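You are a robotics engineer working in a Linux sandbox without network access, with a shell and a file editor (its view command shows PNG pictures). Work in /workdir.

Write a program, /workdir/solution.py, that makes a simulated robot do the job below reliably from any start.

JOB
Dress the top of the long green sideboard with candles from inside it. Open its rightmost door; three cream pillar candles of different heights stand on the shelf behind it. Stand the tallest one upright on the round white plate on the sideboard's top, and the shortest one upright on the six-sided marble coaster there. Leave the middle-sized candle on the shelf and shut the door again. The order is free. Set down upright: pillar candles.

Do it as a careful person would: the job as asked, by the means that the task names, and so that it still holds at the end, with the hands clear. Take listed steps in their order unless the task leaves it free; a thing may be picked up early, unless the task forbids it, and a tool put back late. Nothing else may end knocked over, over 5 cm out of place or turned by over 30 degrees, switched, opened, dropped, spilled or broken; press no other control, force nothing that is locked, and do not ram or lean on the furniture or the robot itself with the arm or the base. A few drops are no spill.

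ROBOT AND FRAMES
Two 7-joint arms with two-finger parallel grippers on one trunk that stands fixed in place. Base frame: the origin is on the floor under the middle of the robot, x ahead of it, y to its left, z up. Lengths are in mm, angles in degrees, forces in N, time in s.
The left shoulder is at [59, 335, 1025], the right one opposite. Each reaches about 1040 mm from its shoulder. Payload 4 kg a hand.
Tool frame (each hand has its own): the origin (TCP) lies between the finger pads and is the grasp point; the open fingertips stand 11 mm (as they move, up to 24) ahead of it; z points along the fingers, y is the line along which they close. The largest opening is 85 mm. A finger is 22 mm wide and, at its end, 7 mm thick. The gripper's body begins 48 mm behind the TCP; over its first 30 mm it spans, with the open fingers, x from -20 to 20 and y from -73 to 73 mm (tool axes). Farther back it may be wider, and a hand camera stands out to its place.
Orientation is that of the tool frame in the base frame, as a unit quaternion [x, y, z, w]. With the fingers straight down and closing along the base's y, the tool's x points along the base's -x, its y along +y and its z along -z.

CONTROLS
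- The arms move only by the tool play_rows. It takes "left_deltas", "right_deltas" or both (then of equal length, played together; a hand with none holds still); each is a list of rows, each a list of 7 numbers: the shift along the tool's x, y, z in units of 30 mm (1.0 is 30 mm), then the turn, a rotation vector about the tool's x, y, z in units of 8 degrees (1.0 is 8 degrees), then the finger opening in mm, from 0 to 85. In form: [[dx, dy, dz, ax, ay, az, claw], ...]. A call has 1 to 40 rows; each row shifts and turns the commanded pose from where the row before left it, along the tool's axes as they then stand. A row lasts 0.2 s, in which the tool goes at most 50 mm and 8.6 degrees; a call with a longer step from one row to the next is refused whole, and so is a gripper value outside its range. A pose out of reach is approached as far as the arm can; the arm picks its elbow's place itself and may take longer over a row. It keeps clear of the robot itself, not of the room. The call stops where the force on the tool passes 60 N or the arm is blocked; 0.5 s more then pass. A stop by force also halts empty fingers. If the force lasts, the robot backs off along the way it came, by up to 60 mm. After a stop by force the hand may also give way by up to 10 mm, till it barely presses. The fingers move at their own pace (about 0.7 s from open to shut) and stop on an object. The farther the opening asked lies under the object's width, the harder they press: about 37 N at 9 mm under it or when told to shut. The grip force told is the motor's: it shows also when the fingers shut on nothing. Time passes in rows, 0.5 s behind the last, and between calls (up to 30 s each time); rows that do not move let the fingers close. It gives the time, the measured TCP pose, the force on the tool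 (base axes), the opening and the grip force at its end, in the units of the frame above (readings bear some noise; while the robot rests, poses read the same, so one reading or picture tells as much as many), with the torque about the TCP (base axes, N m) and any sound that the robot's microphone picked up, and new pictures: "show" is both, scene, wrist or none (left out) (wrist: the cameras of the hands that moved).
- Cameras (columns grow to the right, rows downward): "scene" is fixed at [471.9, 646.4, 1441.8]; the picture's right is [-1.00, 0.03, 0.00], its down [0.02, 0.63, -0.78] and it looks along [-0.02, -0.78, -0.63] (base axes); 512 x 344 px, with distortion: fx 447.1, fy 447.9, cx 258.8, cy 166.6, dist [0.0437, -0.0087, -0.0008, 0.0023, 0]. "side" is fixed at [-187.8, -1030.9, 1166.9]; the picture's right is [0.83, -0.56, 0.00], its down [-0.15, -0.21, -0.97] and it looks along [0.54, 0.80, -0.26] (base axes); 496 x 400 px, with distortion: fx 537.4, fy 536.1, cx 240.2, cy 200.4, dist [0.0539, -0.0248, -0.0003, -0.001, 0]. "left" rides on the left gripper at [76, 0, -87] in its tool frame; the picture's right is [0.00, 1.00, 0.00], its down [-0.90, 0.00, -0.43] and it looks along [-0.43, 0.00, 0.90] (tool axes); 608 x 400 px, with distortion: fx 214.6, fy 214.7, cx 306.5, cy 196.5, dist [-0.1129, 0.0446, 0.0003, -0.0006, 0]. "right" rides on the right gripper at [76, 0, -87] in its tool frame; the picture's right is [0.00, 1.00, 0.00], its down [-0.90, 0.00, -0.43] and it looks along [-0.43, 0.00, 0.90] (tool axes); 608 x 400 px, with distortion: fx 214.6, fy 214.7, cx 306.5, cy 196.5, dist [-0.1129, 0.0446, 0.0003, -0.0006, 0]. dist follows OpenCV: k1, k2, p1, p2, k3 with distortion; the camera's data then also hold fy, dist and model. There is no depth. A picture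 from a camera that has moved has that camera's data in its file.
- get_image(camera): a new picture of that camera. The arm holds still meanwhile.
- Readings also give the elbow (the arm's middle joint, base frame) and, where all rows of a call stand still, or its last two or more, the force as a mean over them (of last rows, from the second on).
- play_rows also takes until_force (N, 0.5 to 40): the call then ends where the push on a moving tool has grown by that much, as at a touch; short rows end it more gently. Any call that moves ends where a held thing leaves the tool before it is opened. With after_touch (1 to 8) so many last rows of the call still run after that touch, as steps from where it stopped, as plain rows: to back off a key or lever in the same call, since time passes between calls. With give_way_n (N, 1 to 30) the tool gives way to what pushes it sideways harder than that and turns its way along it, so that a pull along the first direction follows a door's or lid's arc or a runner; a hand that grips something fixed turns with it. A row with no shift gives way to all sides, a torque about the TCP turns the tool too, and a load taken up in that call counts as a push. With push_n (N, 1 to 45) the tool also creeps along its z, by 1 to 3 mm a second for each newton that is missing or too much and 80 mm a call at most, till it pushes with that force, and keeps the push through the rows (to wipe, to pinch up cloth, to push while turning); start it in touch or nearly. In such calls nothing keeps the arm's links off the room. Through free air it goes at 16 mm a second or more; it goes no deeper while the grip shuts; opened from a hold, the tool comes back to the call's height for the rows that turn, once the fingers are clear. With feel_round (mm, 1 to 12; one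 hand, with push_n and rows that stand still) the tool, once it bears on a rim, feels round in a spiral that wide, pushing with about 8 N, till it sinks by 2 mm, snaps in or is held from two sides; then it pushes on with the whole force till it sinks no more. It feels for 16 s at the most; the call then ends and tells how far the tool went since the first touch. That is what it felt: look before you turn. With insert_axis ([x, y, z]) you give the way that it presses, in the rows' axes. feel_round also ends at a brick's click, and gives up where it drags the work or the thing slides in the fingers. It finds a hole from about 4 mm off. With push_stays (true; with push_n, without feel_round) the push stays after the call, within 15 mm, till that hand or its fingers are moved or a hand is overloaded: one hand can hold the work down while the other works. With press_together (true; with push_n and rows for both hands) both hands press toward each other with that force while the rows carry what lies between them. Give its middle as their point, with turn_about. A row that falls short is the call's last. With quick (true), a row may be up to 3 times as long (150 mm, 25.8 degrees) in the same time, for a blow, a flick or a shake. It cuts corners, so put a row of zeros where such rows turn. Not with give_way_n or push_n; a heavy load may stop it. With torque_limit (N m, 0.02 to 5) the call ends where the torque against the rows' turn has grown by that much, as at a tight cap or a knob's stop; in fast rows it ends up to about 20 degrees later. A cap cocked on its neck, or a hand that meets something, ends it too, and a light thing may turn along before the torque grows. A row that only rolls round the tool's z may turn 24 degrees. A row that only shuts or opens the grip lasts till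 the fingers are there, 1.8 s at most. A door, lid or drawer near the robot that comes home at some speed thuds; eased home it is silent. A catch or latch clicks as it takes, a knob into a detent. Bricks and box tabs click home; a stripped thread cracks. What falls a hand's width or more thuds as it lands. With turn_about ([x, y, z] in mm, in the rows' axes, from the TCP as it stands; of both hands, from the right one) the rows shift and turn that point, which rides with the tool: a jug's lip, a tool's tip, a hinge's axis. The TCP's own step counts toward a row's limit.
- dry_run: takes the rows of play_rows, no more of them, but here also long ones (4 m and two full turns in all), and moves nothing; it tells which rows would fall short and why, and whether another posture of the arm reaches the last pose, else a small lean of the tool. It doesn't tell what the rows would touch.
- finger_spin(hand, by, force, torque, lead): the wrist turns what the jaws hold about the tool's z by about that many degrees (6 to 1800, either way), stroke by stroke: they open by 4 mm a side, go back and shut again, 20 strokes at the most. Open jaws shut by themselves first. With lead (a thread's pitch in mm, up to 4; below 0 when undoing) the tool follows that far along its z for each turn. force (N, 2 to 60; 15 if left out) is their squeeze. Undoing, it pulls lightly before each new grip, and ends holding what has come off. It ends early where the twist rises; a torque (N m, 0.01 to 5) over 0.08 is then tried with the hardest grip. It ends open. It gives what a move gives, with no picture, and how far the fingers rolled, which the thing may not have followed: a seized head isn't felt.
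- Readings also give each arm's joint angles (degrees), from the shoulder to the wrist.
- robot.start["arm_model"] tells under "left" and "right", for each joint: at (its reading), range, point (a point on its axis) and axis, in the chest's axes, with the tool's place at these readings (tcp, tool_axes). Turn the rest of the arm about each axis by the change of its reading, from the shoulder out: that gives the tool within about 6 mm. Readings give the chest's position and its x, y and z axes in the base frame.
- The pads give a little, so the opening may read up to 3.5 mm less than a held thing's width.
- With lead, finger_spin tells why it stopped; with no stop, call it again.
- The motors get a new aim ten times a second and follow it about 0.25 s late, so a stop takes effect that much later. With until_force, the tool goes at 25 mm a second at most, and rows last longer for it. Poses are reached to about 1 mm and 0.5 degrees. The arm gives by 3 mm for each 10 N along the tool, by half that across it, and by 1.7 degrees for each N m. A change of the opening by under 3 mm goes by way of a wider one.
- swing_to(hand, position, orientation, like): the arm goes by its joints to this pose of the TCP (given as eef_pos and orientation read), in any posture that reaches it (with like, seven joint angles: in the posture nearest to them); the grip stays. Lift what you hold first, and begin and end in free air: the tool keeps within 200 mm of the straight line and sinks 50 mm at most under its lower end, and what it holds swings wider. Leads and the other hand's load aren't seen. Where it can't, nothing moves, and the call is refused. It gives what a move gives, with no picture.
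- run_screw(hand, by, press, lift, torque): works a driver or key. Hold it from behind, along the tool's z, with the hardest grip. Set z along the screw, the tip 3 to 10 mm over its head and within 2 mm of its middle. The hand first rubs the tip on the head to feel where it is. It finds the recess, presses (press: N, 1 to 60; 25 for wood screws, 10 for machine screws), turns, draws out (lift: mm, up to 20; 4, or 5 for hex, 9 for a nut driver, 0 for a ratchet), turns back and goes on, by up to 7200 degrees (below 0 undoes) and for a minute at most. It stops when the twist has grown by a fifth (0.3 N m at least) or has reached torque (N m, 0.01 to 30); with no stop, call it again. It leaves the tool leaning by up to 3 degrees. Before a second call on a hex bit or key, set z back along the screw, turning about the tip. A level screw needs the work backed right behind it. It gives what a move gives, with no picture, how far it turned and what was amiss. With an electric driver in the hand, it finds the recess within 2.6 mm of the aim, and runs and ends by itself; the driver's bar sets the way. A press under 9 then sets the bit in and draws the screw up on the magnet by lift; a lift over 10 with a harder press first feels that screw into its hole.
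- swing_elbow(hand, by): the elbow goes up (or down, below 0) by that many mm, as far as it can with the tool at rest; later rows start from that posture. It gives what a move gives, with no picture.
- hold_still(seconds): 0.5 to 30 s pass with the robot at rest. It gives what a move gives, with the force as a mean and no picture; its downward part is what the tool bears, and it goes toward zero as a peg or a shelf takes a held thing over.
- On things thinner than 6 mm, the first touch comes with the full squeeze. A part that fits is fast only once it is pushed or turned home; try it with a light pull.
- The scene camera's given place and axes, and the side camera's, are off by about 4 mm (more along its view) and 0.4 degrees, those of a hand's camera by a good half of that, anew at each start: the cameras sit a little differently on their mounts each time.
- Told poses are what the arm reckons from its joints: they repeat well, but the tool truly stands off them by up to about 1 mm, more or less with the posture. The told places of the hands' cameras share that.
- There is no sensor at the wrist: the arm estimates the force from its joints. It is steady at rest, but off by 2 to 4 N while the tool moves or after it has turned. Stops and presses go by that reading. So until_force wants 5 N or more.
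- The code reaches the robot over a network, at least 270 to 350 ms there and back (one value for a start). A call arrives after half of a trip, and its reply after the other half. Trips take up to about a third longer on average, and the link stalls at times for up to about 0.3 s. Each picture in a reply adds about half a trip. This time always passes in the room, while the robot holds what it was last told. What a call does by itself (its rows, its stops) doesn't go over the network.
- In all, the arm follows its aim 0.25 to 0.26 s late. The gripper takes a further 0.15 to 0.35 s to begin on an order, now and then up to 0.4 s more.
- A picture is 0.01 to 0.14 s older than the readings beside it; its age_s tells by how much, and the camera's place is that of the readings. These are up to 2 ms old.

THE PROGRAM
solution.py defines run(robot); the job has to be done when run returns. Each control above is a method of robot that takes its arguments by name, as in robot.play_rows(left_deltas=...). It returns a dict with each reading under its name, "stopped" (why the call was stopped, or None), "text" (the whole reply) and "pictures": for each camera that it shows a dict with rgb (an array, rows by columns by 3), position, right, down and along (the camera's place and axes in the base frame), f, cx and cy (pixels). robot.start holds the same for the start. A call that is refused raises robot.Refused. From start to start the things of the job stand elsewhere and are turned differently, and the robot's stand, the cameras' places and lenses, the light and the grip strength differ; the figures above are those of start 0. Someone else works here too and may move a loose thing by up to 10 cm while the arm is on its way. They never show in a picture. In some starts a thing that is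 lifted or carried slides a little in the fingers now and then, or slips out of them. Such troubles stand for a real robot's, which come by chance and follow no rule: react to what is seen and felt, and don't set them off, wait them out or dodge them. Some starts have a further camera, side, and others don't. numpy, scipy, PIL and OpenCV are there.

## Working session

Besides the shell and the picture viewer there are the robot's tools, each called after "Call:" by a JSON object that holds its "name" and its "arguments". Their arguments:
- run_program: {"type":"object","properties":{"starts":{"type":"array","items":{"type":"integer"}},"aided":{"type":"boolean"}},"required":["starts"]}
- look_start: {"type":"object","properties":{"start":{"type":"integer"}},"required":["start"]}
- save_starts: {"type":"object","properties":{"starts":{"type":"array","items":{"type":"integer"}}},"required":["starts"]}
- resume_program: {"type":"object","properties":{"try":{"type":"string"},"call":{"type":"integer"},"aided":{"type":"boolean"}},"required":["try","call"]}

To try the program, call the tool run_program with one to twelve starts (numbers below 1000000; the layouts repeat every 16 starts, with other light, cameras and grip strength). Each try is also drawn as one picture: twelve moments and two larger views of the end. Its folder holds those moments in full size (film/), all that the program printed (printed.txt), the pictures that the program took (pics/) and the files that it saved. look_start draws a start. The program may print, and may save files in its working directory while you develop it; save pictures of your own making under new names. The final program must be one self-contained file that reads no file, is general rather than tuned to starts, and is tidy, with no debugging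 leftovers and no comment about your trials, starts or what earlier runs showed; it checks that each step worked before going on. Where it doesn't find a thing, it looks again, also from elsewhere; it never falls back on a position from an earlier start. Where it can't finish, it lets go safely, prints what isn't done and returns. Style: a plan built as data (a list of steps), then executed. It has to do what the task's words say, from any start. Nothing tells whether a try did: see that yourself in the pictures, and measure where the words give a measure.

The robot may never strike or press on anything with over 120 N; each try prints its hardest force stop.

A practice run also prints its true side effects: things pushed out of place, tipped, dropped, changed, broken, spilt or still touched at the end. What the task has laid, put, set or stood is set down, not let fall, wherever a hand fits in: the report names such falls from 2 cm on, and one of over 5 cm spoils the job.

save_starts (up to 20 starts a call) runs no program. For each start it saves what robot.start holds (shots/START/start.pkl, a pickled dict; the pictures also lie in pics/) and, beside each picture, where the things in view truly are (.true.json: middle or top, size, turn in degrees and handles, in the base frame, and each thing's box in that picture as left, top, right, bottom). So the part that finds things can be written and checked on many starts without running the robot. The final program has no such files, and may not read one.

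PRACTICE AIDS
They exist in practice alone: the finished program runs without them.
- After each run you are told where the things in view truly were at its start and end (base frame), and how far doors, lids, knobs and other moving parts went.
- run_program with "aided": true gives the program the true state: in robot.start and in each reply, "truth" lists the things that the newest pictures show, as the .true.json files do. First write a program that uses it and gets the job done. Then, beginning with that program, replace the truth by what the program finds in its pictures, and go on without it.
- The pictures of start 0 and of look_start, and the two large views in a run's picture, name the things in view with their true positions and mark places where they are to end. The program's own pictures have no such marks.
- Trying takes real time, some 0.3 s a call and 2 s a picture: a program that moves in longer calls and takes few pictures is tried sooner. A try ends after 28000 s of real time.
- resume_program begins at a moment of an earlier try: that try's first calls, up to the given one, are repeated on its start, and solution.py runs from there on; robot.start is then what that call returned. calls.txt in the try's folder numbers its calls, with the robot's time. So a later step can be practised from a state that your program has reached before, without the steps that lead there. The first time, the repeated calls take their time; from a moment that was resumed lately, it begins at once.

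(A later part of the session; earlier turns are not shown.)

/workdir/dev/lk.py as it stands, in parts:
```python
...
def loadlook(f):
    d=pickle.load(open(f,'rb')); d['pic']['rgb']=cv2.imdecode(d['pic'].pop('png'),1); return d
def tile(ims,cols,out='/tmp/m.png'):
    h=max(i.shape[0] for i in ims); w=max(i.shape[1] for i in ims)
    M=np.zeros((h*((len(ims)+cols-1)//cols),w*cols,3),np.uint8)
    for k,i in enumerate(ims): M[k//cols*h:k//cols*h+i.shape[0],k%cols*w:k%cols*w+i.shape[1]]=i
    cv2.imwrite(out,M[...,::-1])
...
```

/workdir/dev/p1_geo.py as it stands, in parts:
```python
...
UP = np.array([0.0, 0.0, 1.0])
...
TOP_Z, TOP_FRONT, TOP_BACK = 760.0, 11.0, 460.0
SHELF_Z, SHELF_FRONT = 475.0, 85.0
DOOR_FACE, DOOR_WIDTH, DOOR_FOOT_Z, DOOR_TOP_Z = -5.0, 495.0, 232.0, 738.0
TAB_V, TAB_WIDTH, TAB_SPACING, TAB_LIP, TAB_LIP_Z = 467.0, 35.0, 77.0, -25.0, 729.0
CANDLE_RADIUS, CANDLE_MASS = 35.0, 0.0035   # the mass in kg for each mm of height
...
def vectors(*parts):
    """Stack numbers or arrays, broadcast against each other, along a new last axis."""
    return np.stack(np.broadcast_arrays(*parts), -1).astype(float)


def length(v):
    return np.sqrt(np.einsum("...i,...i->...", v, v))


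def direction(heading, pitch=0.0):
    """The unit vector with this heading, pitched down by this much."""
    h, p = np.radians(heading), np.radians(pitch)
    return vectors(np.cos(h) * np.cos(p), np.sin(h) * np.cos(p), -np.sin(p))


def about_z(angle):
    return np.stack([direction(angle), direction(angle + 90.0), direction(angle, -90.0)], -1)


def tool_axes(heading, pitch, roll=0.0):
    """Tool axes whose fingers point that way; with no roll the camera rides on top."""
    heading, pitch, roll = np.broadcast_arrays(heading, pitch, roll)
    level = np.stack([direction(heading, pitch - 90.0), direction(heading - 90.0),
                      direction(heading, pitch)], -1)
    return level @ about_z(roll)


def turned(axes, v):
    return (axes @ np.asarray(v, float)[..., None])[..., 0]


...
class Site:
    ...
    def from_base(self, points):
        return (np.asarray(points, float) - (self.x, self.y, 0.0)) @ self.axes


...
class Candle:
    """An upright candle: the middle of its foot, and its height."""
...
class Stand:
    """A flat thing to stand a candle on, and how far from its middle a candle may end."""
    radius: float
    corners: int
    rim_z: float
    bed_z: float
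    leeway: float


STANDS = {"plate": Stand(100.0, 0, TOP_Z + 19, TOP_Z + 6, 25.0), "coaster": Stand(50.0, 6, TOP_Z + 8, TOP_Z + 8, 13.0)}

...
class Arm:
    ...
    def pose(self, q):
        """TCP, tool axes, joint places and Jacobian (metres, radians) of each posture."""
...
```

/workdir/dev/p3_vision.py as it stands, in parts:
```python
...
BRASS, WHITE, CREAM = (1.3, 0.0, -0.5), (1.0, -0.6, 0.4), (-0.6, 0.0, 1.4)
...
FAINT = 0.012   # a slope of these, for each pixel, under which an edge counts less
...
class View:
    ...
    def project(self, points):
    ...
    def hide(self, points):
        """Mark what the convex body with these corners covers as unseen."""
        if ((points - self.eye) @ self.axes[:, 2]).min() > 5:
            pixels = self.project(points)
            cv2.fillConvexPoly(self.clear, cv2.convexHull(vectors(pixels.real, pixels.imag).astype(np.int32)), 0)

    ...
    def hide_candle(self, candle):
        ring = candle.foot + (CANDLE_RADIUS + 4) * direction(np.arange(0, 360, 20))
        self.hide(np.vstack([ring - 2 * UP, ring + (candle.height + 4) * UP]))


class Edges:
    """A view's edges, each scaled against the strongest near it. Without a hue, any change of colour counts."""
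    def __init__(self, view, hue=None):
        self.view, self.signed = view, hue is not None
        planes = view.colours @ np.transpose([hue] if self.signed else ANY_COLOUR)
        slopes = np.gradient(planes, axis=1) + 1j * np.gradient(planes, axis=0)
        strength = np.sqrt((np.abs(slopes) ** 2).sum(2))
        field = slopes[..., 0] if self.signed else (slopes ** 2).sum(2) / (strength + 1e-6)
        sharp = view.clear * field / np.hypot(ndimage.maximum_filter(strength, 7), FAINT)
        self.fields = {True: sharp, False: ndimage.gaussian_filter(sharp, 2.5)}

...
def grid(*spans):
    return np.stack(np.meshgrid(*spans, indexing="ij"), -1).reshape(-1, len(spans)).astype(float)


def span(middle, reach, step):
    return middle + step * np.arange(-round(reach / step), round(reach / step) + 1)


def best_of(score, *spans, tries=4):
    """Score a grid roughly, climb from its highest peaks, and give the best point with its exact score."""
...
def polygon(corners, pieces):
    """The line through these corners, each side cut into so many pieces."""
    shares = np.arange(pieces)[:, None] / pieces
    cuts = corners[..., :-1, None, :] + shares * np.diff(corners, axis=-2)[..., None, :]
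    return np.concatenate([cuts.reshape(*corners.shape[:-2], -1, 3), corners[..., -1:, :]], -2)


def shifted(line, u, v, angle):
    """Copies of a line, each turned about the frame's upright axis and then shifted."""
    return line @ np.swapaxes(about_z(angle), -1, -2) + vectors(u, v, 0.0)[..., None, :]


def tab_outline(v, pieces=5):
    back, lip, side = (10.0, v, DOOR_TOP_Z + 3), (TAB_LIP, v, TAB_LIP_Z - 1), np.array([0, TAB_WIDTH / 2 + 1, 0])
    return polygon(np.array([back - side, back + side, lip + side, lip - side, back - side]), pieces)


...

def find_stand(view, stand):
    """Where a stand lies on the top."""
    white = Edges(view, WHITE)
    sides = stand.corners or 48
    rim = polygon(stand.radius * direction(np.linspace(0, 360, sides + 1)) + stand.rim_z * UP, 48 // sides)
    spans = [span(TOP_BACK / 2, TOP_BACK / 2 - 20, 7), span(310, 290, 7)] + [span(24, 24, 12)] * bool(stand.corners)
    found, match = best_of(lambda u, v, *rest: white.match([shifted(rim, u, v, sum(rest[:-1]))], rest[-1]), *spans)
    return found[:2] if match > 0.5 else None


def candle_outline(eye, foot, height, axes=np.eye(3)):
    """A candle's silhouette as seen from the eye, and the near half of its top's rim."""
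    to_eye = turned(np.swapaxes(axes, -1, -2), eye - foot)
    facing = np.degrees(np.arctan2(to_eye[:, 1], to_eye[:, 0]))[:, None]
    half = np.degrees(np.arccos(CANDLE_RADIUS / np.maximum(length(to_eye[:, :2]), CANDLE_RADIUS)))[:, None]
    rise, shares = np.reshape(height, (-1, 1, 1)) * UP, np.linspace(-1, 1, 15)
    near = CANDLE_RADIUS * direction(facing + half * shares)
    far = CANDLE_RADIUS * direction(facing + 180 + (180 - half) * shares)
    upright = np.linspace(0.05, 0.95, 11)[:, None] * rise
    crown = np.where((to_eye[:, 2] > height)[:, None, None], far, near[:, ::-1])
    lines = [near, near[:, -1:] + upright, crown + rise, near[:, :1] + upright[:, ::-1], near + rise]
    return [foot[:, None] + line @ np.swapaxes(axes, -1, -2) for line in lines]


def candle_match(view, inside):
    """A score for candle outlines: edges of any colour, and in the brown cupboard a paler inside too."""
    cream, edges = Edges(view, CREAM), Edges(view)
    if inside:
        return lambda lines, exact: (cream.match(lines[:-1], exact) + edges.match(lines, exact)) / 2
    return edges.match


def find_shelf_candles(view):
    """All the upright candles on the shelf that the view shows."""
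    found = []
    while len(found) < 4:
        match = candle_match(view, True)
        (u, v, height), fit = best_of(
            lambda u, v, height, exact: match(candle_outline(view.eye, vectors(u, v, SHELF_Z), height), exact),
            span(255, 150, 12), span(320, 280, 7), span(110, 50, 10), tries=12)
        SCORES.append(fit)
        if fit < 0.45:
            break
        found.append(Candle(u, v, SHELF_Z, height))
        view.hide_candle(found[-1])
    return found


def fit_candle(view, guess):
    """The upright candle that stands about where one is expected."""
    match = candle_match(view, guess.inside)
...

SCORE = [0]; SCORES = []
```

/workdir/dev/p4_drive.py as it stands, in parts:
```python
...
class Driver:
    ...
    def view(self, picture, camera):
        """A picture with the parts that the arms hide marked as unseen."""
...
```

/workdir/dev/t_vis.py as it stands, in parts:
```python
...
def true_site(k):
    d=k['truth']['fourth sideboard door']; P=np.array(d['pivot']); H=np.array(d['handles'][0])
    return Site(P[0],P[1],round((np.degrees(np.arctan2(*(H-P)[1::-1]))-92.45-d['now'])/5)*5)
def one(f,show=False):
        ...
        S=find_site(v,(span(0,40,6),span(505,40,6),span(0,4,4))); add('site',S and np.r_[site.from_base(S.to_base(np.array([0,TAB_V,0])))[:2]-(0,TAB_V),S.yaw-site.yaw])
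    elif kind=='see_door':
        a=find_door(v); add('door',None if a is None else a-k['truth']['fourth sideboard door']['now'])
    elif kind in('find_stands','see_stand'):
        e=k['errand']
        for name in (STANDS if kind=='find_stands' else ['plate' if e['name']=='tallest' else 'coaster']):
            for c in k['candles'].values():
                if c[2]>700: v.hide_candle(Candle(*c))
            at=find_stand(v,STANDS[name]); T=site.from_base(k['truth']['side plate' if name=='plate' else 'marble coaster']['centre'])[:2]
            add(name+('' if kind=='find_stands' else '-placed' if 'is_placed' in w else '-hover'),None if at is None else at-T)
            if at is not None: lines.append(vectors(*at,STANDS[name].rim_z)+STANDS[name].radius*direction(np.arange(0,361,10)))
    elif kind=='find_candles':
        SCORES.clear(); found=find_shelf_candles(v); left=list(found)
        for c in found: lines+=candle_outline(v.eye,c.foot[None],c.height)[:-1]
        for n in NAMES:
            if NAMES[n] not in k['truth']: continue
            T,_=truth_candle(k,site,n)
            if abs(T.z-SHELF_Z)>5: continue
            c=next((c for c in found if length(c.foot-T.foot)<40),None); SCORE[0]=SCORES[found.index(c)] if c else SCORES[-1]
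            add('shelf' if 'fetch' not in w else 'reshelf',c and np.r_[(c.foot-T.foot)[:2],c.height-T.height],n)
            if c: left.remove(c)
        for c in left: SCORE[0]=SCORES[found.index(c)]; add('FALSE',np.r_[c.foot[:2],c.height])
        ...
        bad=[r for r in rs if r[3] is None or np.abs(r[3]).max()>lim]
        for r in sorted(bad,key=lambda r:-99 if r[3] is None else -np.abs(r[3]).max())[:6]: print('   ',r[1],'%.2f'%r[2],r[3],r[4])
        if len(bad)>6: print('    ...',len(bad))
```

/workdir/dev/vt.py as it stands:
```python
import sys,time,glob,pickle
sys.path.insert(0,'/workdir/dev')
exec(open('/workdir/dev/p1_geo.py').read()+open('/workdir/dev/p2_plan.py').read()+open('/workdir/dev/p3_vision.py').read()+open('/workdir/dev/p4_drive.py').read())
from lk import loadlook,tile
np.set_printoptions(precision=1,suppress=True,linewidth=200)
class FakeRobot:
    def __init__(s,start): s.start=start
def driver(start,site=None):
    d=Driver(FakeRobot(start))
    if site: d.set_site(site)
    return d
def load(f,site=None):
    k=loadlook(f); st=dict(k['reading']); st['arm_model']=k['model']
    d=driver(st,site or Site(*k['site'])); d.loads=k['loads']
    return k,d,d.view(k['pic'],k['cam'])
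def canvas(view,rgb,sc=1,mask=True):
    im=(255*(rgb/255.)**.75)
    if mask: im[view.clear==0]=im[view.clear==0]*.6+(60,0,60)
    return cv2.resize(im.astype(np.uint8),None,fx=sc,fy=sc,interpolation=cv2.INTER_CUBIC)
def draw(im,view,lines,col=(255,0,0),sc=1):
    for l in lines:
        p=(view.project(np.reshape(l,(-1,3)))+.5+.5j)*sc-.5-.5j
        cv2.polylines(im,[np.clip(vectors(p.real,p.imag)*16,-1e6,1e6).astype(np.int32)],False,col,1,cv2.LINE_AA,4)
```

View /tmp/m.png

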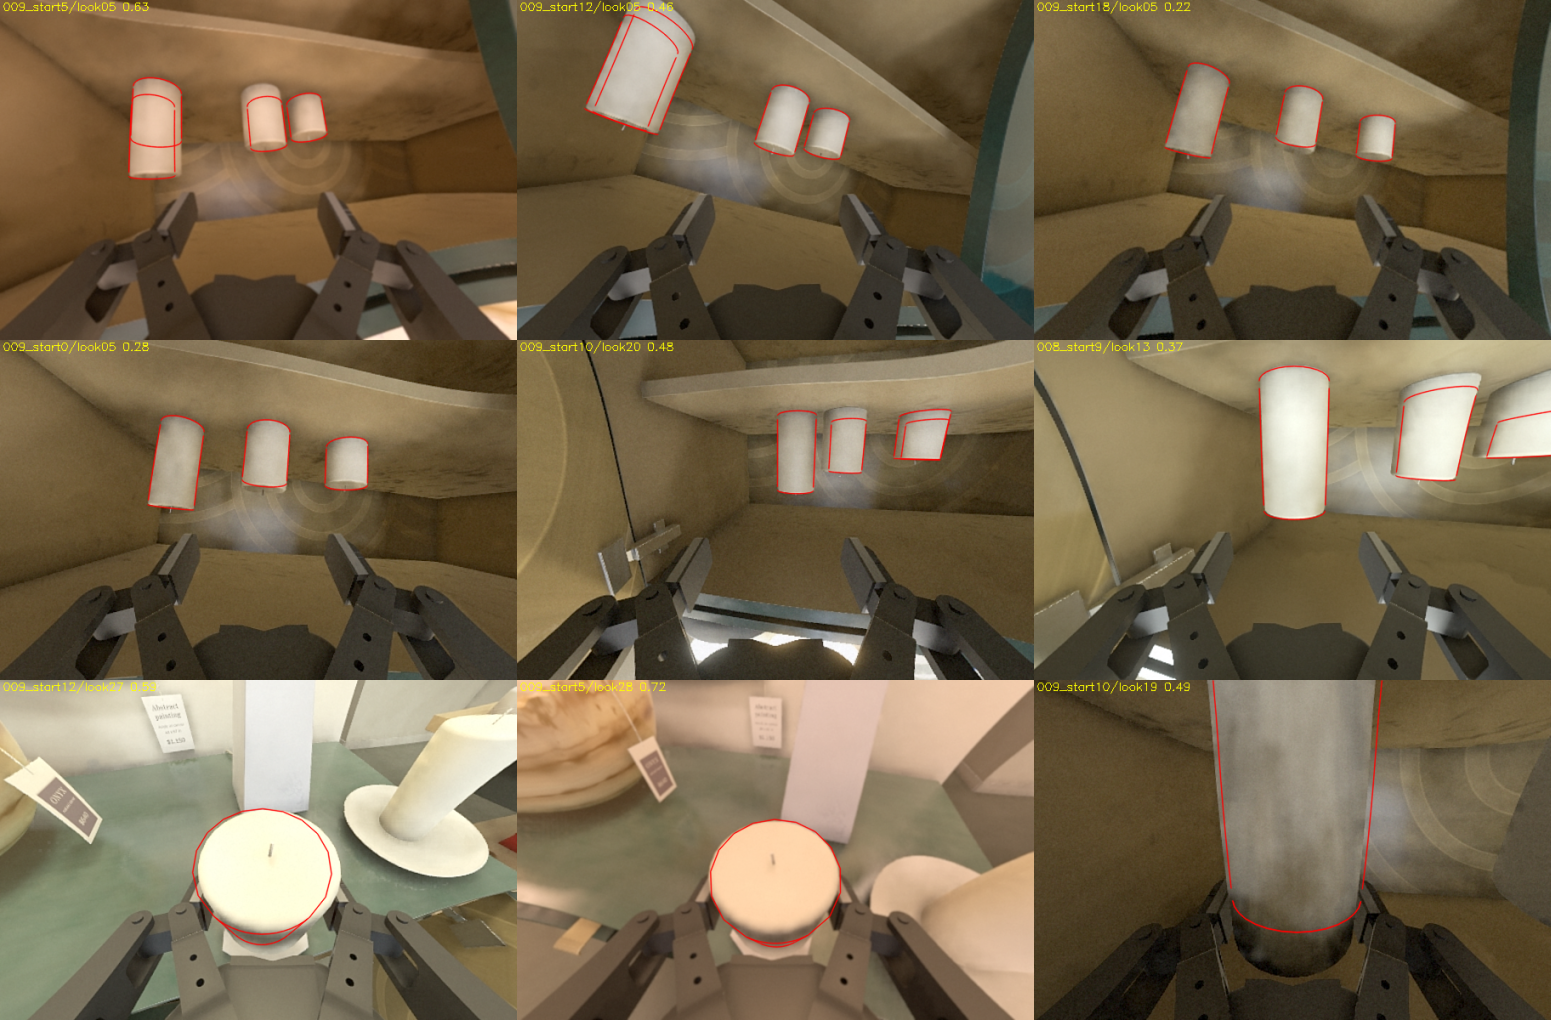

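```bash
cd /workdir/dev && python3 - <<'E'
p=open('p3_vision.py').read()
a=p.index('def candle_outline('); b=p.index('SCORE = [0]')
p=p[:a]+'''def candle_outline(eye, foot, height, axes=np.eye(3)):
    """The lines of candles as seen from the eye: foot, two sides, and the far and near halves of the top's rim."""
    to_eye = turned(np.swapaxes(axes, -1, -2), eye - foot)
    facing = np.degrees(np.arctan2(to_eye[:, 1], to_eye[:, 0]))[:, None]
    half = np.degrees(np.arccos(CANDLE_RADIUS / np.maximum(length(to_eye[:, :2]), CANDLE_RADIUS)))[:, None]
    rise, shares = np.reshape(height, (-1, 1, 1)) * UP, np.linspace(-1, 1, 21)
    near = CANDLE_RADIUS * direction(facing + half * shares)
    far = CANDLE_RADIUS * direction(facing + 180 + (180 - half) * shares * (to_eye[:, 2] > height)[:, None])
    upright = np.linspace(0.05, 0.95, 13)[:, None] * rise
    lines = [near, near[:, -1:] + upright, near[:, :1] + upright[:, ::-1], far + rise, near[:, ::-1] + rise]
    return [foot[:, None] + line @ np.swapaxes(axes, -1, -2) for line in lines]


def candle_match(view, inside):
    """A score for candle outlines: edges of any colour, and in the brown cupboard a paler inside too."""
    cream, edges = Edges(view, CREAM), Edges(view)
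    if inside:
        return lambda lines, exact: (cream.match(lines, exact) + edges.match(lines, exact)) / 2
    return edges.match


def find_shelf_candles(view):
    """All the upright candles on the shelf that the view shows, each found by its foot and then measured."""
    found = []
    while len(found) < 4:
        cream = Edges(view, CREAM)
        (u, v), match = best_of(
            lambda u, v, exact: cream.match(candle_outline(view.eye, vectors(u, v, SHELF_Z), 60.0)[:3], exact),
            span(255, 150, 6), span(320, 280, 4), tries=10)
        SCORES.append(match)
        candle = match > 0.5 and fit_candle(view, Candle(u, v, SHELF_Z, 110.0), 4, 56)
        if not candle:
            break
        found.append(candle)
        view.hide_candle(candle)
    return found


def fit_candle(view, guess, reach=20.0, height_reach=6.0):
    """The upright candle that stands about where one is expected."""
    match = candle_match(view, guess.inside)
    (u, v, height), fit = best_of(
        lambda u, v, height, exact: match(candle_outline(view.eye, vectors(u, v, guess.z), height), exact),
        span(guess.u, reach, 2.5), span(guess.v, reach, 2.5), span(guess.height, height_reach, 3), tries=6)
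    return Candle(u, v, guess.z, height) if fit > 0.35 else None


def fit_grip(view, pose, grip, height):
    """How a candle sits between the fingers, which let it slide and tip in their own plane only."""
    (tcp, axes), match = pose, candle_match(view, pose[0][2] < DOOR_TOP_Z)

    def score(rise, ahead, pitch, aside, exact):
        upright = axes @ np.swapaxes(tool_axes(0.0, pitch, grip["roll"]), -1, -2)
        foot = tcp + turned(upright, vectors(ahead, aside, -rise))
        return match(candle_outline(view.eye, foot, height, upright), exact) - exact * ((pitch - grip["pitch"]) / 25) ** 2

    (rise, ahead, pitch, _), fit = best_of(score, span(grip["rise"] + 12, 24, 2), span(grip["ahead"] + 4, 16, 2),
                                           span(grip["pitch"], 9, 3), span(0, 4, 2), tries=8)
    return {**grip, "rise": rise, "ahead": ahead, "pitch": pitch} if fit > 0.3 else None


'''+p[b:]
open('p3_vision.py','w').write(p)
E
sed -i 's/c.height)\[:-1\]/c.height)/' t_vis.py; export OMP_NUM_THREADS=1 OPENBLAS_NUM_THREADS=1; time python3 t_vis.py '00[89]*' find_candles check_grip is_placed close_in see_stand
```

```text
== FALSE: 1/1 score 0.60/0.60/0.60 mean [241.  295.1 102.6] sd [0. 0. 0.] t 1.6
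    009_start10/look20 0.60 [241.  295.1 102.6] 
== close_in: 132/132 score 0.61/0.70/0.81 mean [1.7 0.6 0.2] sd [3.9 2.6 2. ] t 0.3
    009_start23/look07 0.66 [21.7 -8.4  2.1] tallest
    009_start6/look09 0.69 [ 12.9 -16.2  -0.5] tallest
    009_start23/look08 0.66 [12.5 -6.6  3.8] tallest
    009_start23/look09 0.64 [ 7.7 -5.4  4.1] tallest
    008_start9/look06 0.68 [-7.2  0.3 -7.1] tallest
    008_start9/look07 0.71 [-6.7  0.1 -7. ] tallest
    ... 12
== close_in-near: 71/71 score 0.51/0.64/0.72 mean [ 1.3  0.7 -0.9] sd [4.1 2.4 2.4] t 0.4
    008_start9/look10 0.54 [20.6  1.7  8.4] tallest
    008_start9/look11 0.51 [18.5  1.   7.6] tallest
    009_start6/look11 0.63 [  5.1 -10.2  -0.3] tallest
    008_start9/look18 0.61 [ 5.9 -8.5 -0.5] tallest
    008_start9/look09 0.59 [-6.  -0.4 -7.4] tallest
    009_start10/look18 0.62 [-6.9  0.1 -3.5] tallest
    ... 9
== coaster-hover: 23/28 score 0.68/0.74/0.82 mean [-2.8 -0.2] sd [2.2 3.5] t 0.4
    009_start12/look26 0.41 None 
    009_start12/look28 0.42 None 
    009_start19/look27 0.33 None 
    009_start19/look29 0.34 None 
    009_start20/look26 0.46 None 
    009_start1/look29 0.78 [ 0.5 -7.5] 
    ... 7
== coaster-placed: 12/13 score 0.56/0.64/0.70 mean [-2.5  0.4] sd [1.4 1.6] t 0.4
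    009_start20/look30 0.41 None 
== grip-in: 30/30 score 0.33/0.46/0.65 mean [ 0.5 -1.4  0.5] sd [2.6 1.9 1. ] t 1.0
    008_start15/look12 0.39 [ 6.6 -2.5  0.2] tallest tilt 0
    009_start23/look11 0.40 [6.2 2.2 1.8] tallest tilt 0
== grip-in180: 3/3 score 0.46/0.49/0.51 mean [  0.5 -23.5   0.2] sd [3.6 6.7 0.2] t 0.9
    009_start10/look19 0.46 [ -6.2 -25.5   0.1] tallest tilt 0
    008_start9/look12 0.51 [  2.2 -23.5   0.7] tallest tilt 0
    009_start10/look27 0.49 [  0.5 -10.4   0.2] tallest tilt 0
== grip-out: 60/60 score 0.53/0.63/0.82 mean [ 1.  -1.2  0.7] sd [2.4 2.2 1. ] t 0.6
    009_start12/look25 0.62 [ 6.  -7.1  1.7] shortest tilt 1
    009_start5/look26 0.62 [ 6.3 -5.5  1.9] shortest tilt 1
    009_start5/look13 0.57 [ 6.3 -3.6  1.8] tallest tilt 0
== is_placed: 29/29 score 0.57/0.67/0.73 mean [-0.1  0.7  0. ] sd [2.4 1.7 2.1] t 0.2
    009_start10/look39 0.66 [-6.1  4.   2.6] tallest
== moved: 3/3 score 0.09/0.12/0.14 mean [0.] sd [0.] t 0.5
== plate-hover: 31/32 score 0.64/0.78/0.87 mean [-0.8  0.2] sd [3.  2.7] t 0.1
    009_start6/look14 0.31 None 
    009_start12/look13 0.67 [7.3 1.2] 
    009_start12/look15 0.67 [7.  0.9] 
    008_start15/look16 0.80 [-6.7 -2.5] 
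    009_start6/look16 0.79 [-4.3 -6.6] 
    008_start15/look14 0.85 [-6.5 -2.2] 
== plate-placed: 9/16 score 0.50/0.59/0.70 mean [0.8 1.3] sd [2.3 1.3] t 0.1
    008_start14/look18 0.43 None 
    008_start15/look18 0.45 None 
    008_start9/look25 0.46 None 
    009_start1/look18 0.46 None 
    009_start10/look40 0.40 None 
    009_start23/look17 0.35 None 
    ... 7
== reject: 22/22 score 0.24/0.26/0.46 mean [0.] sd [0.] t 1.5
== reshelf: 12/16 score 0.60/0.70/0.83 mean [ 0.2  1.  -1.2] sd [9.  5.  2.8] t 1.3
    008_start9/look13 0.43 None shortest
    009_start10/look11 0.43 None shortest
    009_start10/look20 0.46 None middle
    009_start10/look28 0.31 None shortest
    008_start9/look13 0.64 [22.7 13.3 -2.1] middle
    009_start10/look28 0.60 [15.8 12.1  0.4] middle
    ... 10
== shelf: 48/48 score 0.58/0.80/0.84 mean [ 0.4 -0.4 -0.2] sd [3.6 3.4 1.2] t 1.6
    009_start23/look05 0.59 [ 19.8 -16.    1.2] tallest
    009_start6/look05 0.73 [ 1.8 -7.5  2.2] tallest
    009_start19/look05 0.80 [-7.  -6.3 -1.6] shortest
real	1m44.843s
user	3m14.780s
sys	0m5.224s
```

```bash
cd /workdir/dev && rm -f /tmp/m.png; python3 t_vis.py show 009_start23/look05 009_start23/look07 009_start6/look09 008_start9/look10 008_start9/look18 009_start10/look20 009_start12/look26 009_start19/look27 009_start20/look26 009_start20/look30 009_start6/look14 009_start23/look17
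```

```text
ok
```

View /tmp/m.png

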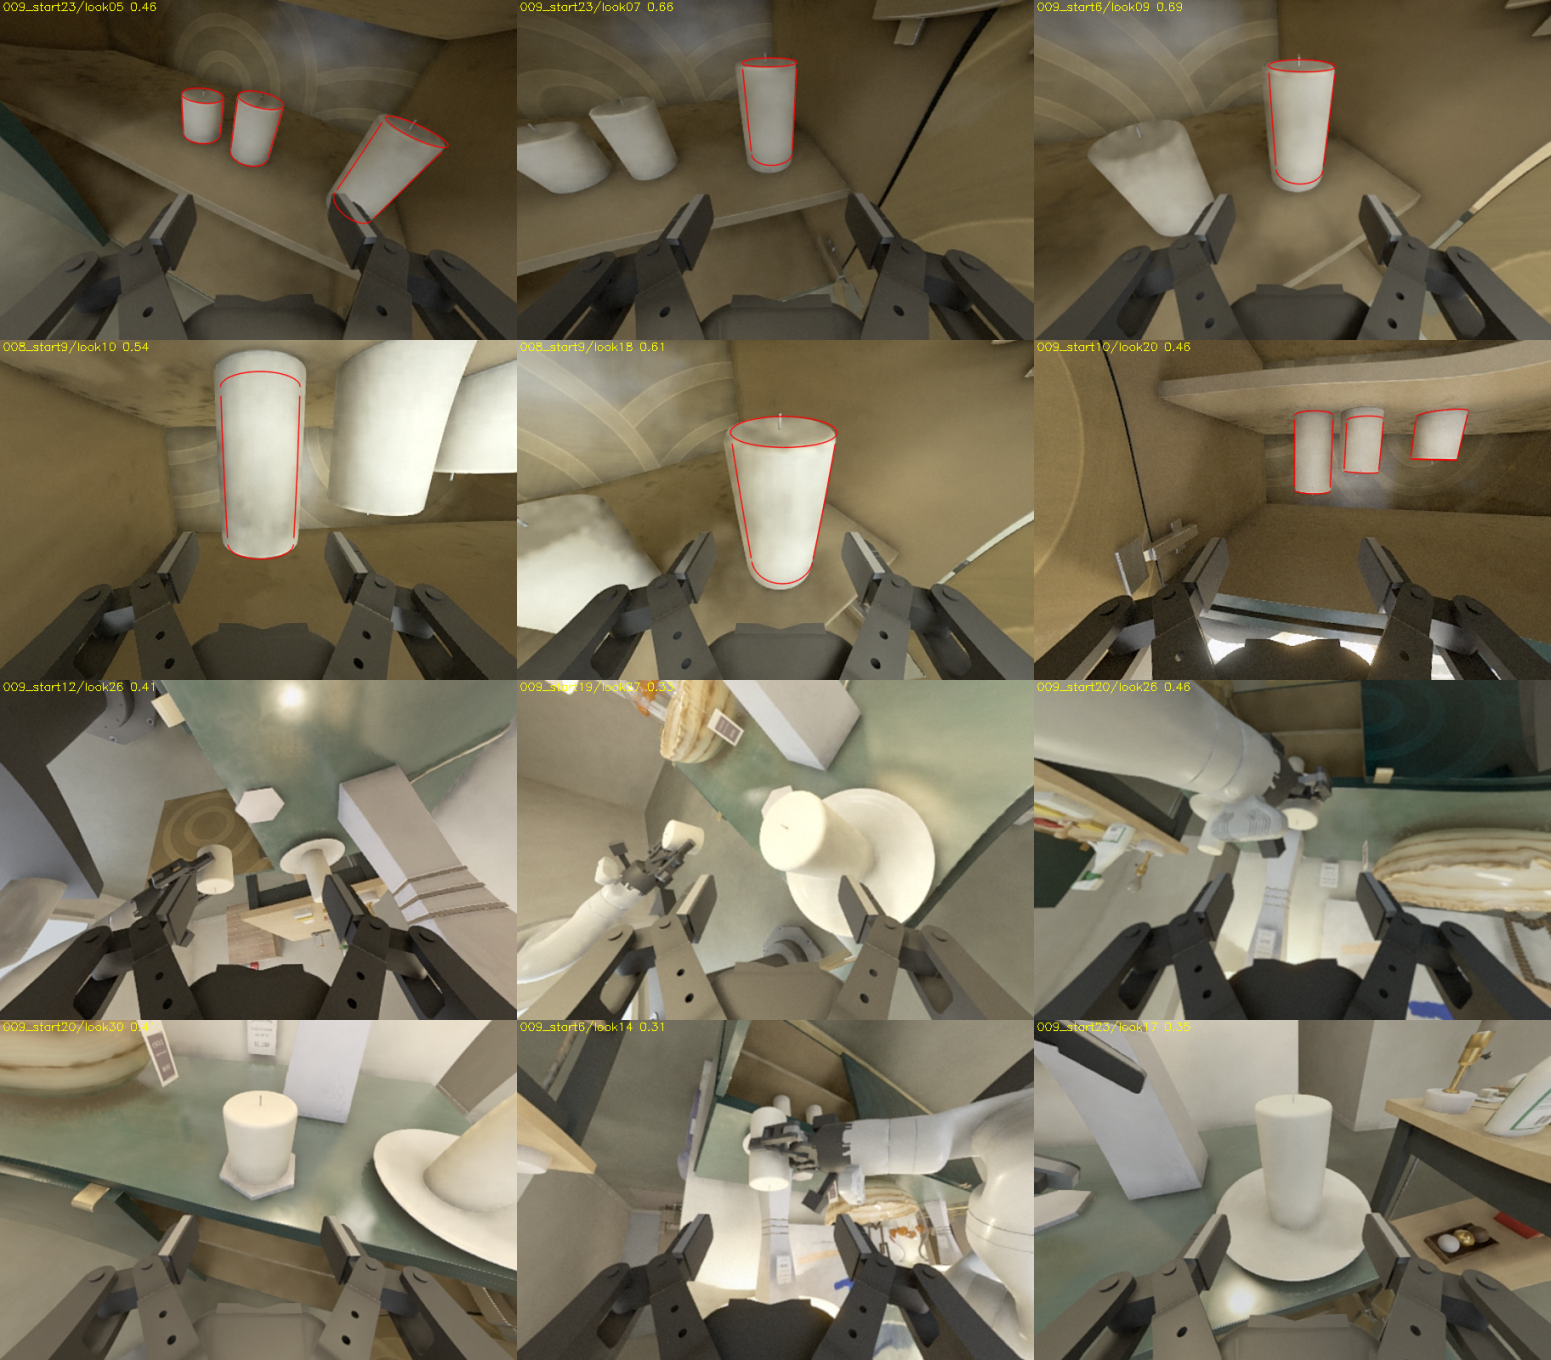

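```bash
cd /workdir/dev && python3 - <<'E'
p=open('p3_vision.py').read()
p=p.replace('''        field = slopes[..., 0] if self.signed else (slopes ** 2).sum(2) / (strength + 1e-6)
        sharp = view.clear * field / np.hypot(ndimage.maximum_filter(strength, 7), FAINT)
''','''        way = slopes[..., 0] / (strength + 1e-6) if self.signed else (slopes ** 2).sum(2) / (strength ** 2 + 1e-9)
        crest = np.maximum(strength - PEAK * ndimage.uniform_filter(strength, WIN), 0)
        sharp = view.clear * way * crest / np.hypot(ndimage.maximum_filter(crest, 7), FAINT)
''')
a=p.index('def find_stand('); b=p.index('def candle_outline(')
p=p[:a]+'''def find_stand(view, stand, expected=None):
    """Where a stand lies on the top. Less evidence will do at the place where it is expected."""
    white, sides = Edges(view, WHITE), stand.corners or 48
    rim = polygon((stand.radius + 1) * direction(np.linspace(0, 360, sides + 1)), 48 // sides)

    def score(u, v, turn, exact):
        middle, line = vectors(u, v, stand.rim_z)[:, None], shifted(rim, 0.0, 0.0, turn)
        to_eye = (view.eye - middle) * (1, 1, 0)
        facing = np.clip(3 * (line * to_eye).sum(2) / (stand.radius * length(to_eye) + 1), 0, 1)
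        bonus = 0 if expected is None else 0.2 * np.exp(-(length(vectors(u, v) - expected) / 25) ** 4)
        return white.match([middle + line - stand.thickness * facing[..., None] * UP], exact) + bonus

    (u, v, _), match = best_of(score, span(TOP_BACK / 2, TOP_BACK / 2 - 20, 7), span(310, 290, 7),
                               span(24, 24, 12) if stand.corners else (0, 1), tries=8)
    return np.array([u, v]) if match > 0.5 else None


'''+p[b:]
p=p.replace("SCORE = [0];","PEAK, WIN = 1.0, 15\nSCORE = [0];")
open('p3_vision.py','w').write(p)
p=open('p1_geo.py').read()
p=p.replace("    rim_z: float\n","    rim_z: float\n    thickness: float\n")
p=p.replace('''STANDS = {"plate": Stand(100.0, 0, TOP_Z + 19, TOP_Z + 6, 25.0), "coaster": Stand(50.0, 6, TOP_Z + 8, TOP_Z + 8, 13.0)}''','''STANDS = {"plate": Stand(radius=100.0, corners=0, rim_z=TOP_Z + 20, thickness=3.0, bed_z=TOP_Z + 6, leeway=28.0),
          "coaster": Stand(radius=50.0, corners=6, rim_z=TOP_Z + 8, thickness=8.0, bed_z=TOP_Z + 8, leeway=16.0)}''')
open('p1_geo.py','w').write(p)
p=open('t_vis.py').read()
p=p.replace("at=find_stand(v,STANDS[name]);","at=find_stand(v,STANDS[name],None if kind=='find_stands' else k['stands'][name]+rng.normal(0,3,2));")
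p=p.replace("ONLY=[]\n","ONLY=[]\nimport os\nexec(os.environ.get('SET',''))\n")
p=p.replace("[:6]: print","[:int(os.environ.get('N',3))]: print").replace("if len(bad)>6","if len(bad)>3")
open('t_vis.py','w').write(p)
E
export OMP_NUM_THREADS=1 OPENBLAS_NUM_THREADS=1; time SET='FAINT=0.01' python3 t_vis.py '00[89]*'
```

```text
== close_in: 132/132 score 0.50/0.62/0.77 mean [1.3 0.7 0.3] sd [3.5 2.  2.3] t 0.4
    009_start10/look12 0.64 [-7.9 -1.6 -2.5] tallest
    009_start23/look09 0.54 [-5.5  1.7  7.5] tallest
    009_start23/look08 0.59 [-6.   2.5  7. ] tallest
    ... 11
== close_in-near: 71/71 score 0.42/0.56/0.65 mean [ 0.9  0.6 -0.9] sd [2.5 1.8 2.2] t 0.5
    009_start10/look26 0.63 [-6.7  0.2 -2.9] tallest
    009_start10/look18 0.59 [-6.7 -0.  -3.4] tallest
    009_start10/look25 0.65 [-6.5  0.1 -2.4] tallest
    ... 4
== coaster: 15/16 score 0.56/0.64/0.75 mean [ 1.3 -0.9] sd [1.7 2.5] t 1.0
    009_start0/look02 0.50 None 
== coaster-hover: 25/28 score 0.69/0.81/0.99 mean [0.  0.7] sd [2.6 3.1] t 0.6
    009_start19/look27 0.34 None 
    009_start19/look29 0.29 None 
    009_start20/look26 0.30 None 
== coaster-placed: 13/13 score 0.65/0.82/0.85 mean [2.2 1.2] sd [1.4 2. ] t 0.6
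== door: 53/58 score 0.52/0.68/0.85 mean [0.] sd [0.2] t 0.1
    009_start20/look31 0.47 None 
    009_start20/look32 0.40 None 
    009_start5/look32 0.46 None 
    ... 5
== grip-in: 25/30 score 0.30/0.44/0.55 mean [ 0.4 -1.2  0.4] sd [2.2 2.1 1.5] t 1.2
    008_start13/look12 0.25 None tallest tilt 0
    008_start14/look12 0.29 None tallest tilt 0
    009_start0/look12 0.30 None tallest tilt 0
    ... 5
== grip-in180: 3/3 score 0.37/0.41/0.49 mean [ -0.9 -12.4   0.1] sd [ 2.8 10.5  0.1] t 1.0
    009_start10/look19 0.41 [ -6.2 -25.5   0.1] tallest tilt 0
    008_start9/look12 0.49 [ -0.9 -12.4   0.4] tallest tilt 0
== grip-out: 60/60 score 0.40/0.52/0.75 mean [ 1.  -1.2  0.7] sd [2.3 2.1 0.8] t 0.7
    009_start12/look27 0.43 [ 6.2 -6.6  3.3] shortest tilt 1
== is_placed: 29/29 score 0.44/0.54/0.62 mean [ 0.1  0.5 -0.3] sd [2.3 1.6 2.1] t 0.3
== moved: 3/3 score 0.05/0.07/0.13 mean [0.] sd [0.] t 0.5
== plate: 16/16 score 0.59/0.80/0.86 mean [ 0.5 -2. ] sd [1.7 3.2] t 0.4
    009_start19/look02 0.74 [-2.2 -7.8] 
== plate-hover: 31/32 score 0.72/0.97/1.03 mean [-0.4  0.3] sd [3.  2.6] t 0.3
    009_start6/look14 0.48 None 
    009_start12/look13 1.03 [9.5 3. ] 
    009_start12/look15 0.97 [9.2 2.7] 
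    ... 5
== plate-placed: 16/16 score 0.54/0.81/0.91 mean [ 2.3 -0. ] sd [1.9 1.6] t 0.4
== reject: 22/22 score 0.12/0.17/0.49 mean [0.] sd [0.] t 1.7
== reshelf: 12/16 score 0.51/0.61/0.79 mean [-4.8  0.3 -1.5] sd [5.3 2.7 3.1] t 1.4
    008_start9/look13 0.26 None shortest
    009_start10/look11 0.45 None shortest
    009_start10/look20 0.43 None middle
    ... 9
== shelf: 46/48 score 0.59/0.75/0.81 mean [ 0.3 -0.4 -0.2] sd [2.2 2.5 1.2] t 1.8
    009_start11/look05 0.49 None shortest
    009_start23/look05 0.44 None tallest
    009_start19/look05 0.75 [-7.  -6.5 -1.7] shortest
    ... 4
== site: 16/16 score 0.61/0.70/0.74 mean [ 0.5 -0.2 -0.1] sd [1.4 2.3 0.3] t 0.3
real	2m27.259s
user	4m7.562s
sys	0m8.870s
```

```bash
cd /workdir/dev && python3 - <<'E'
p=open('p3_vision.py').read()
p=p.replace('''        crest = np.maximum(strength - PEAK * ndimage.uniform_filter(strength, WIN), 0)
        sharp = view.clear * way * crest / np.hypot(ndimage.maximum_filter(crest, 7), FAINT)
''','''        strongest = np.hypot(ndimage.maximum_filter(strength, 7), FAINT)
        crisp = np.clip(2.5 - 3 * ndimage.uniform_filter(strength, 15) / strongest, 0, 1)
        sharp = view.clear * way * crisp * strength / strongest
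''').replace("PEAK, WIN = 1.0, 15\n","")
open('p3_vision.py','w').write(p)
E
export OMP_NUM_THREADS=1 OPENBLAS_NUM_THREADS=1; time python3 t_vis.py '00[89]*'
```

```text
== close_in: 132/132 score 0.58/0.69/0.81 mean [1.5 0.6 0.2] sd [3.3 1.9 2.2] t 0.4
    008_start9/look06 0.68 [-8.9  0.6 -7.4] tallest
    008_start9/look07 0.70 [-6.7  0.1 -7. ] tallest
    008_start14/look19 0.64 [6.7 2.3 1.5] shortest
    ... 9
== close_in-near: 71/71 score 0.49/0.63/0.71 mean [ 0.9  0.5 -1. ] sd [2.6 1.8 2.2] t 0.4
    008_start9/look09 0.59 [-6.  -0.4 -7.4] tallest
    009_start10/look18 0.62 [-6.9  0.1 -3.5] tallest
    009_start10/look26 0.67 [-6.9  0.3 -3.1] tallest
    ... 5
== coaster: 16/16 score 0.54/0.71/0.80 mean [ 1.4 -0.8] sd [1.6 2.6] t 0.9
== coaster-hover: 25/28 score 0.75/0.88/1.02 mean [0.  0.6] sd [2.6 3.1] t 0.5
    009_start19/look27 0.36 None 
    009_start19/look29 0.34 None 
    009_start20/look26 0.44 None 
== coaster-placed: 13/13 score 0.73/0.87/0.90 mean [2.2 1.2] sd [1.4 1.9] t 0.6
== door: 56/58 score 0.57/0.75/0.87 mean [0.] sd [0.2] t 0.1
    009_start20/look32 0.45 None 
    009_start5/look33 0.49 None 
== grip-in: 30/30 score 0.31/0.44/0.63 mean [ 0.4 -1.2  0.5] sd [2.5 2.4 1.3] t 1.1
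    009_start19/look12 0.31 [ 8.7 -6.7  0.6] tallest tilt 0
== grip-in180: 3/3 score 0.45/0.46/0.52 mean [ -1.1 -25.5   0.2] sd [4.  7.1 0.2] t 1.2
    008_start9/look12 0.52 [ -1.1 -28.9   0.2] tallest tilt 0
    009_start10/look19 0.45 [ -6.2 -25.5   0.1] tallest tilt 0
    009_start10/look27 0.46 [  3.7 -12.5   0.6] tallest tilt 0
== grip-out: 60/60 score 0.50/0.59/0.81 mean [ 1.  -1.2  0.7] sd [2.2 2.1 0.8] t 0.7
    009_start5/look13 0.52 [ 6.5 -3.7  2. ] tallest tilt 0
== is_placed: 29/29 score 0.55/0.63/0.69 mean [ 0.5  0.7 -0.2] sd [2.4 1.7 2.1] t 0.2
== moved: 3/3 score 0.07/0.11/0.13 mean [0.] sd [0.] t 0.4
== plate: 16/16 score 0.68/0.84/0.89 mean [ 0.5 -2. ] sd [1.7 3.2] t 0.3
    009_start19/look02 0.80 [-2.  -7.5] 
== plate-hover: 32/32 score 0.51/1.01/1.07 mean [-0.4  0.3] sd [3.1 2.7] t 0.3
    009_start12/look13 1.06 [9.5 3. ] 
    009_start12/look15 0.99 [9.2 2.7] 
    009_start23/look13 1.01 [-0.6 -7.3] 
    ... 4
== plate-placed: 16/16 score 0.60/0.85/0.94 mean [2.2 0.3] sd [1.9 1.5] t 0.3
== reject: 22/22 score 0.21/0.24/0.51 mean [0.] sd [0.] t 1.8
== reshelf: 12/16 score 0.56/0.70/0.83 mean [-4.2  0.4 -1.3] sd [5.2 2.6 3. ] t 1.4
    008_start9/look13 0.25 None shortest
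    009_start10/look11 0.51 None shortest
    009_start10/look20 0.49 None middle
    ... 9
== shelf: 47/48 score 0.58/0.80/0.84 mean [ 0.3 -0.4 -0.3] sd [2.3 2.8 1.2] t 2.0
    009_start23/look05 0.47 None tallest
    009_start6/look05 0.73 [ 1.8 -7.4  2.2] tallest
    009_start19/look05 0.80 [-7.1 -6.4 -1.6] shortest
    ... 4
== site: 16/16 score 0.70/0.76/0.79 mean [ 0.5 -0.2 -0.1] sd [1.4 2.3 0.2] t 0.3
real	2m17.898s
user	3m56.802s
sys	0m9.197s
```

```bash
cd /workdir/dev && rm -f /tmp/m.png; python3 - <<'E'
import sys; sys.path.insert(0,'/workdir/dev')
from t_vis import *
ims=[]
for f in ('009_start20/look32','009_start5/look33','009_start20/look31'):
    k,d,v=load(f'/workdir/runs/{f}.pkl'); ang=k['truth']['fourth sideboard door']['now']; R=about_z(ang)
    c=v.project(np.array([0,TAB_V,740.])@R.T)*4
    im=canvas(v,k['pic']['rgb'],4,True); draw(im,v,[tab_outline(TAB_V)@R.T],sc=4)
    e=Edges(v,BRASS); g=cv2.resize(np.abs(e.fields[True]).astype(np.float32),None,fx=4,fy=4); g=np.stack([g*255]*3,-1).astype(np.uint8); draw(g,v,[tab_outline(TAB_V)@R.T],sc=4)
    ims+=[np.pad(x,((300,300),(300,300),(0,0)))[int(c.imag)+300-130:int(c.imag)+300+130,int(c.real)+300-200:int(c.real)+300+200].copy() for x in (im,g)]
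for f in ('009_start0/look02',):
    k,d,v=load(f'/workdir/runs/{f}.pkl'); at=find_stand(v,STANDS['coaster']); c=v.project(np.r_[at,765])*3
    im=canvas(v,k['pic']['rgb'],3,True); e=Edges(v,WHITE); g=cv2.resize(np.abs(e.fields[True]).astype(np.float32),None,fx=3,fy=3); g=np.stack([g*255]*3,-1).astype(np.uint8)
    draw(g,v,[vectors(*at,768)+51*direction(np.arange(0,361,10))],sc=3)
    ims+=[np.pad(x,((300,300),(300,300),(0,0)))[int(c.imag)+300-130:int(c.imag)+300+130,int(c.real)+300-200:int(c.real)+300+200].copy() for x in (im,g)]
tile(ims,4); print('ok')
E
```

```text
ok
```

View /tmp/m.png

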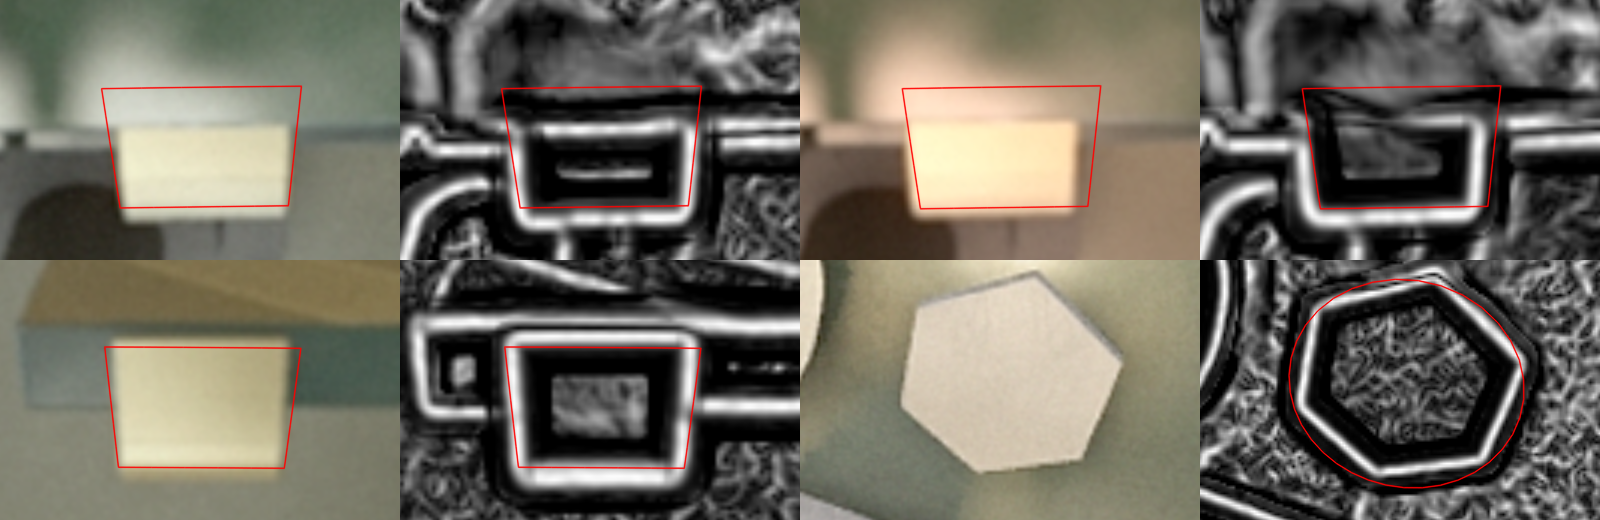

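```bash
cd /workdir/dev && export OMP_NUM_THREADS=1 OPENBLAS_NUM_THREADS=1; python3 - <<'E'
import sys; sys.path.insert(0,'/workdir/dev')
from t_vis import *
import itertools
tabs=[];co=[];pl=[]
for f in sorted(glob.glob('/workdir/runs/00[89]*/look*.pkl')):
    k=loadlook(f); w=k['where']
    if not any(x in w for x in ('stand','door','sideboard')): continue
    k,d,v=load(f,true_site(k))
    if 'stand' in w:
        for c in k['candles'].values():
            if c[2]>700: v.hide_candle(Candle(*c))
        e=Edges(v,WHITE)
        for n,L,t in (('coaster',co,'marble coaster'),('plate',pl,'side plate')):
            if 'find_stands' in w or (k['errand']['name']=='tallest')==(n=='plate'): L.append((v,e,d.site.from_base(k['truth'][t]['centre'])[:2]))
    else:
        v.hide(grid((11,70),(400,600),(760,760)))
        tabs.append((Edges(v,BRASS),k['truth']['fourth sideboard door']['now']))
G=grid(span(0,6,.5),span(0,6,.5))
for hw,zb,ub,ul in itertools.product((17.5,18.),(738,740),(10,),(-24,-25)):
    t=polygon(np.array([(ub,-hw,zb),(ub,hw,zb),(ul,hw,729),(ul,-hw,729),(ub,-hw,zb)])+(0,TAB_V,0),5)
    s=np.array([e.match([shifted(t,*G.T,np.full(len(G),a))]).max() for e,a in tabs]); print('tab',hw,zb,ub,ul,'%.3f %.2f'%(s.mean(),s.min()))
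for n,L,opts in (('coaster',co,itertools.product((49,50),(0,4,8),(768,))),('plate',pl,itertools.product((100,101),(0,3),(778,781)))):
  for r,th,z in opts:
    sides=6 if n=='coaster' else 48; rim=polygon(r*direction(np.linspace(0,360,sides+1)),48//sides); s=[]
    for v,e,T in L:
        def score(u,w,turn,exact):
            middle,line=vectors(u,w,z)[:,None],shifted(rim,0.,0.,turn); to_eye=(v.eye-middle)*(1,1,0)
            facing=np.clip(3*(line*to_eye).sum(2)/(r*length(to_eye)+1),0,1)
            return e.match([middle+line-th*facing[...,None]*UP],exact)
        s.append(best_of(score,span(T[0],8,4),span(T[1],8,4),span(24,24,12) if sides==6 else (0,1),tries=1)[1])
    print(n,r,th,z,'%.3f'%np.mean(s),np.sort(s)[3:9].round(2)*100)
E
```

```text
tab 17.5 738 10 -24 0.702 0.57
tab 17.5 738 10 -25 0.734 0.62
tab 17.5 740 10 -24 0.743 0.63
tab 17.5 740 10 -25 0.758 0.63
tab 18.0 738 10 -24 0.734 0.63
tab 18.0 738 10 -25 0.767 0.63
tab 18.0 740 10 -24 0.766 0.63
tab 18.0 740 10 -25 0.781 0.63
coaster 49 0 768 0.638 [56. 57. 58. 59. 59. 59.]
coaster 49 4 768 0.680 [54. 57. 58. 58. 59. 60.]
coaster 49 8 768 0.672 [51. 54. 55. 56. 56. 60.]
coaster 50 0 768 0.697 [54. 58. 61. 61. 63. 64.]
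coaster 50 4 768 0.717 [55. 63. 64. 65. 65. 65.]
coaster 50 8 768 0.683 [53. 59. 59. 60. 62. 63.]
plate 100 0 778 0.660 [40. 41. 43. 43. 43. 46.]
plate 100 0 781 0.731 [49. 55. 56. 57. 59. 60.]
plate 100 3 778 0.687 [41. 44. 44. 45. 47. 48.]
plate 100 3 781 0.746 [52. 58. 59. 59. 60. 61.]
plate 101 0 778 0.718 [45. 49. 50. 50. 51. 53.]
plate 101 0 781 0.743 [53. 58. 58. 60. 63. 64.]
plate 101 3 778 0.737 [47. 49. 51. 52. 52. 56.]
plate 101 3 781 0.744 [55. 55. 59. 60. 61. 61.]
```

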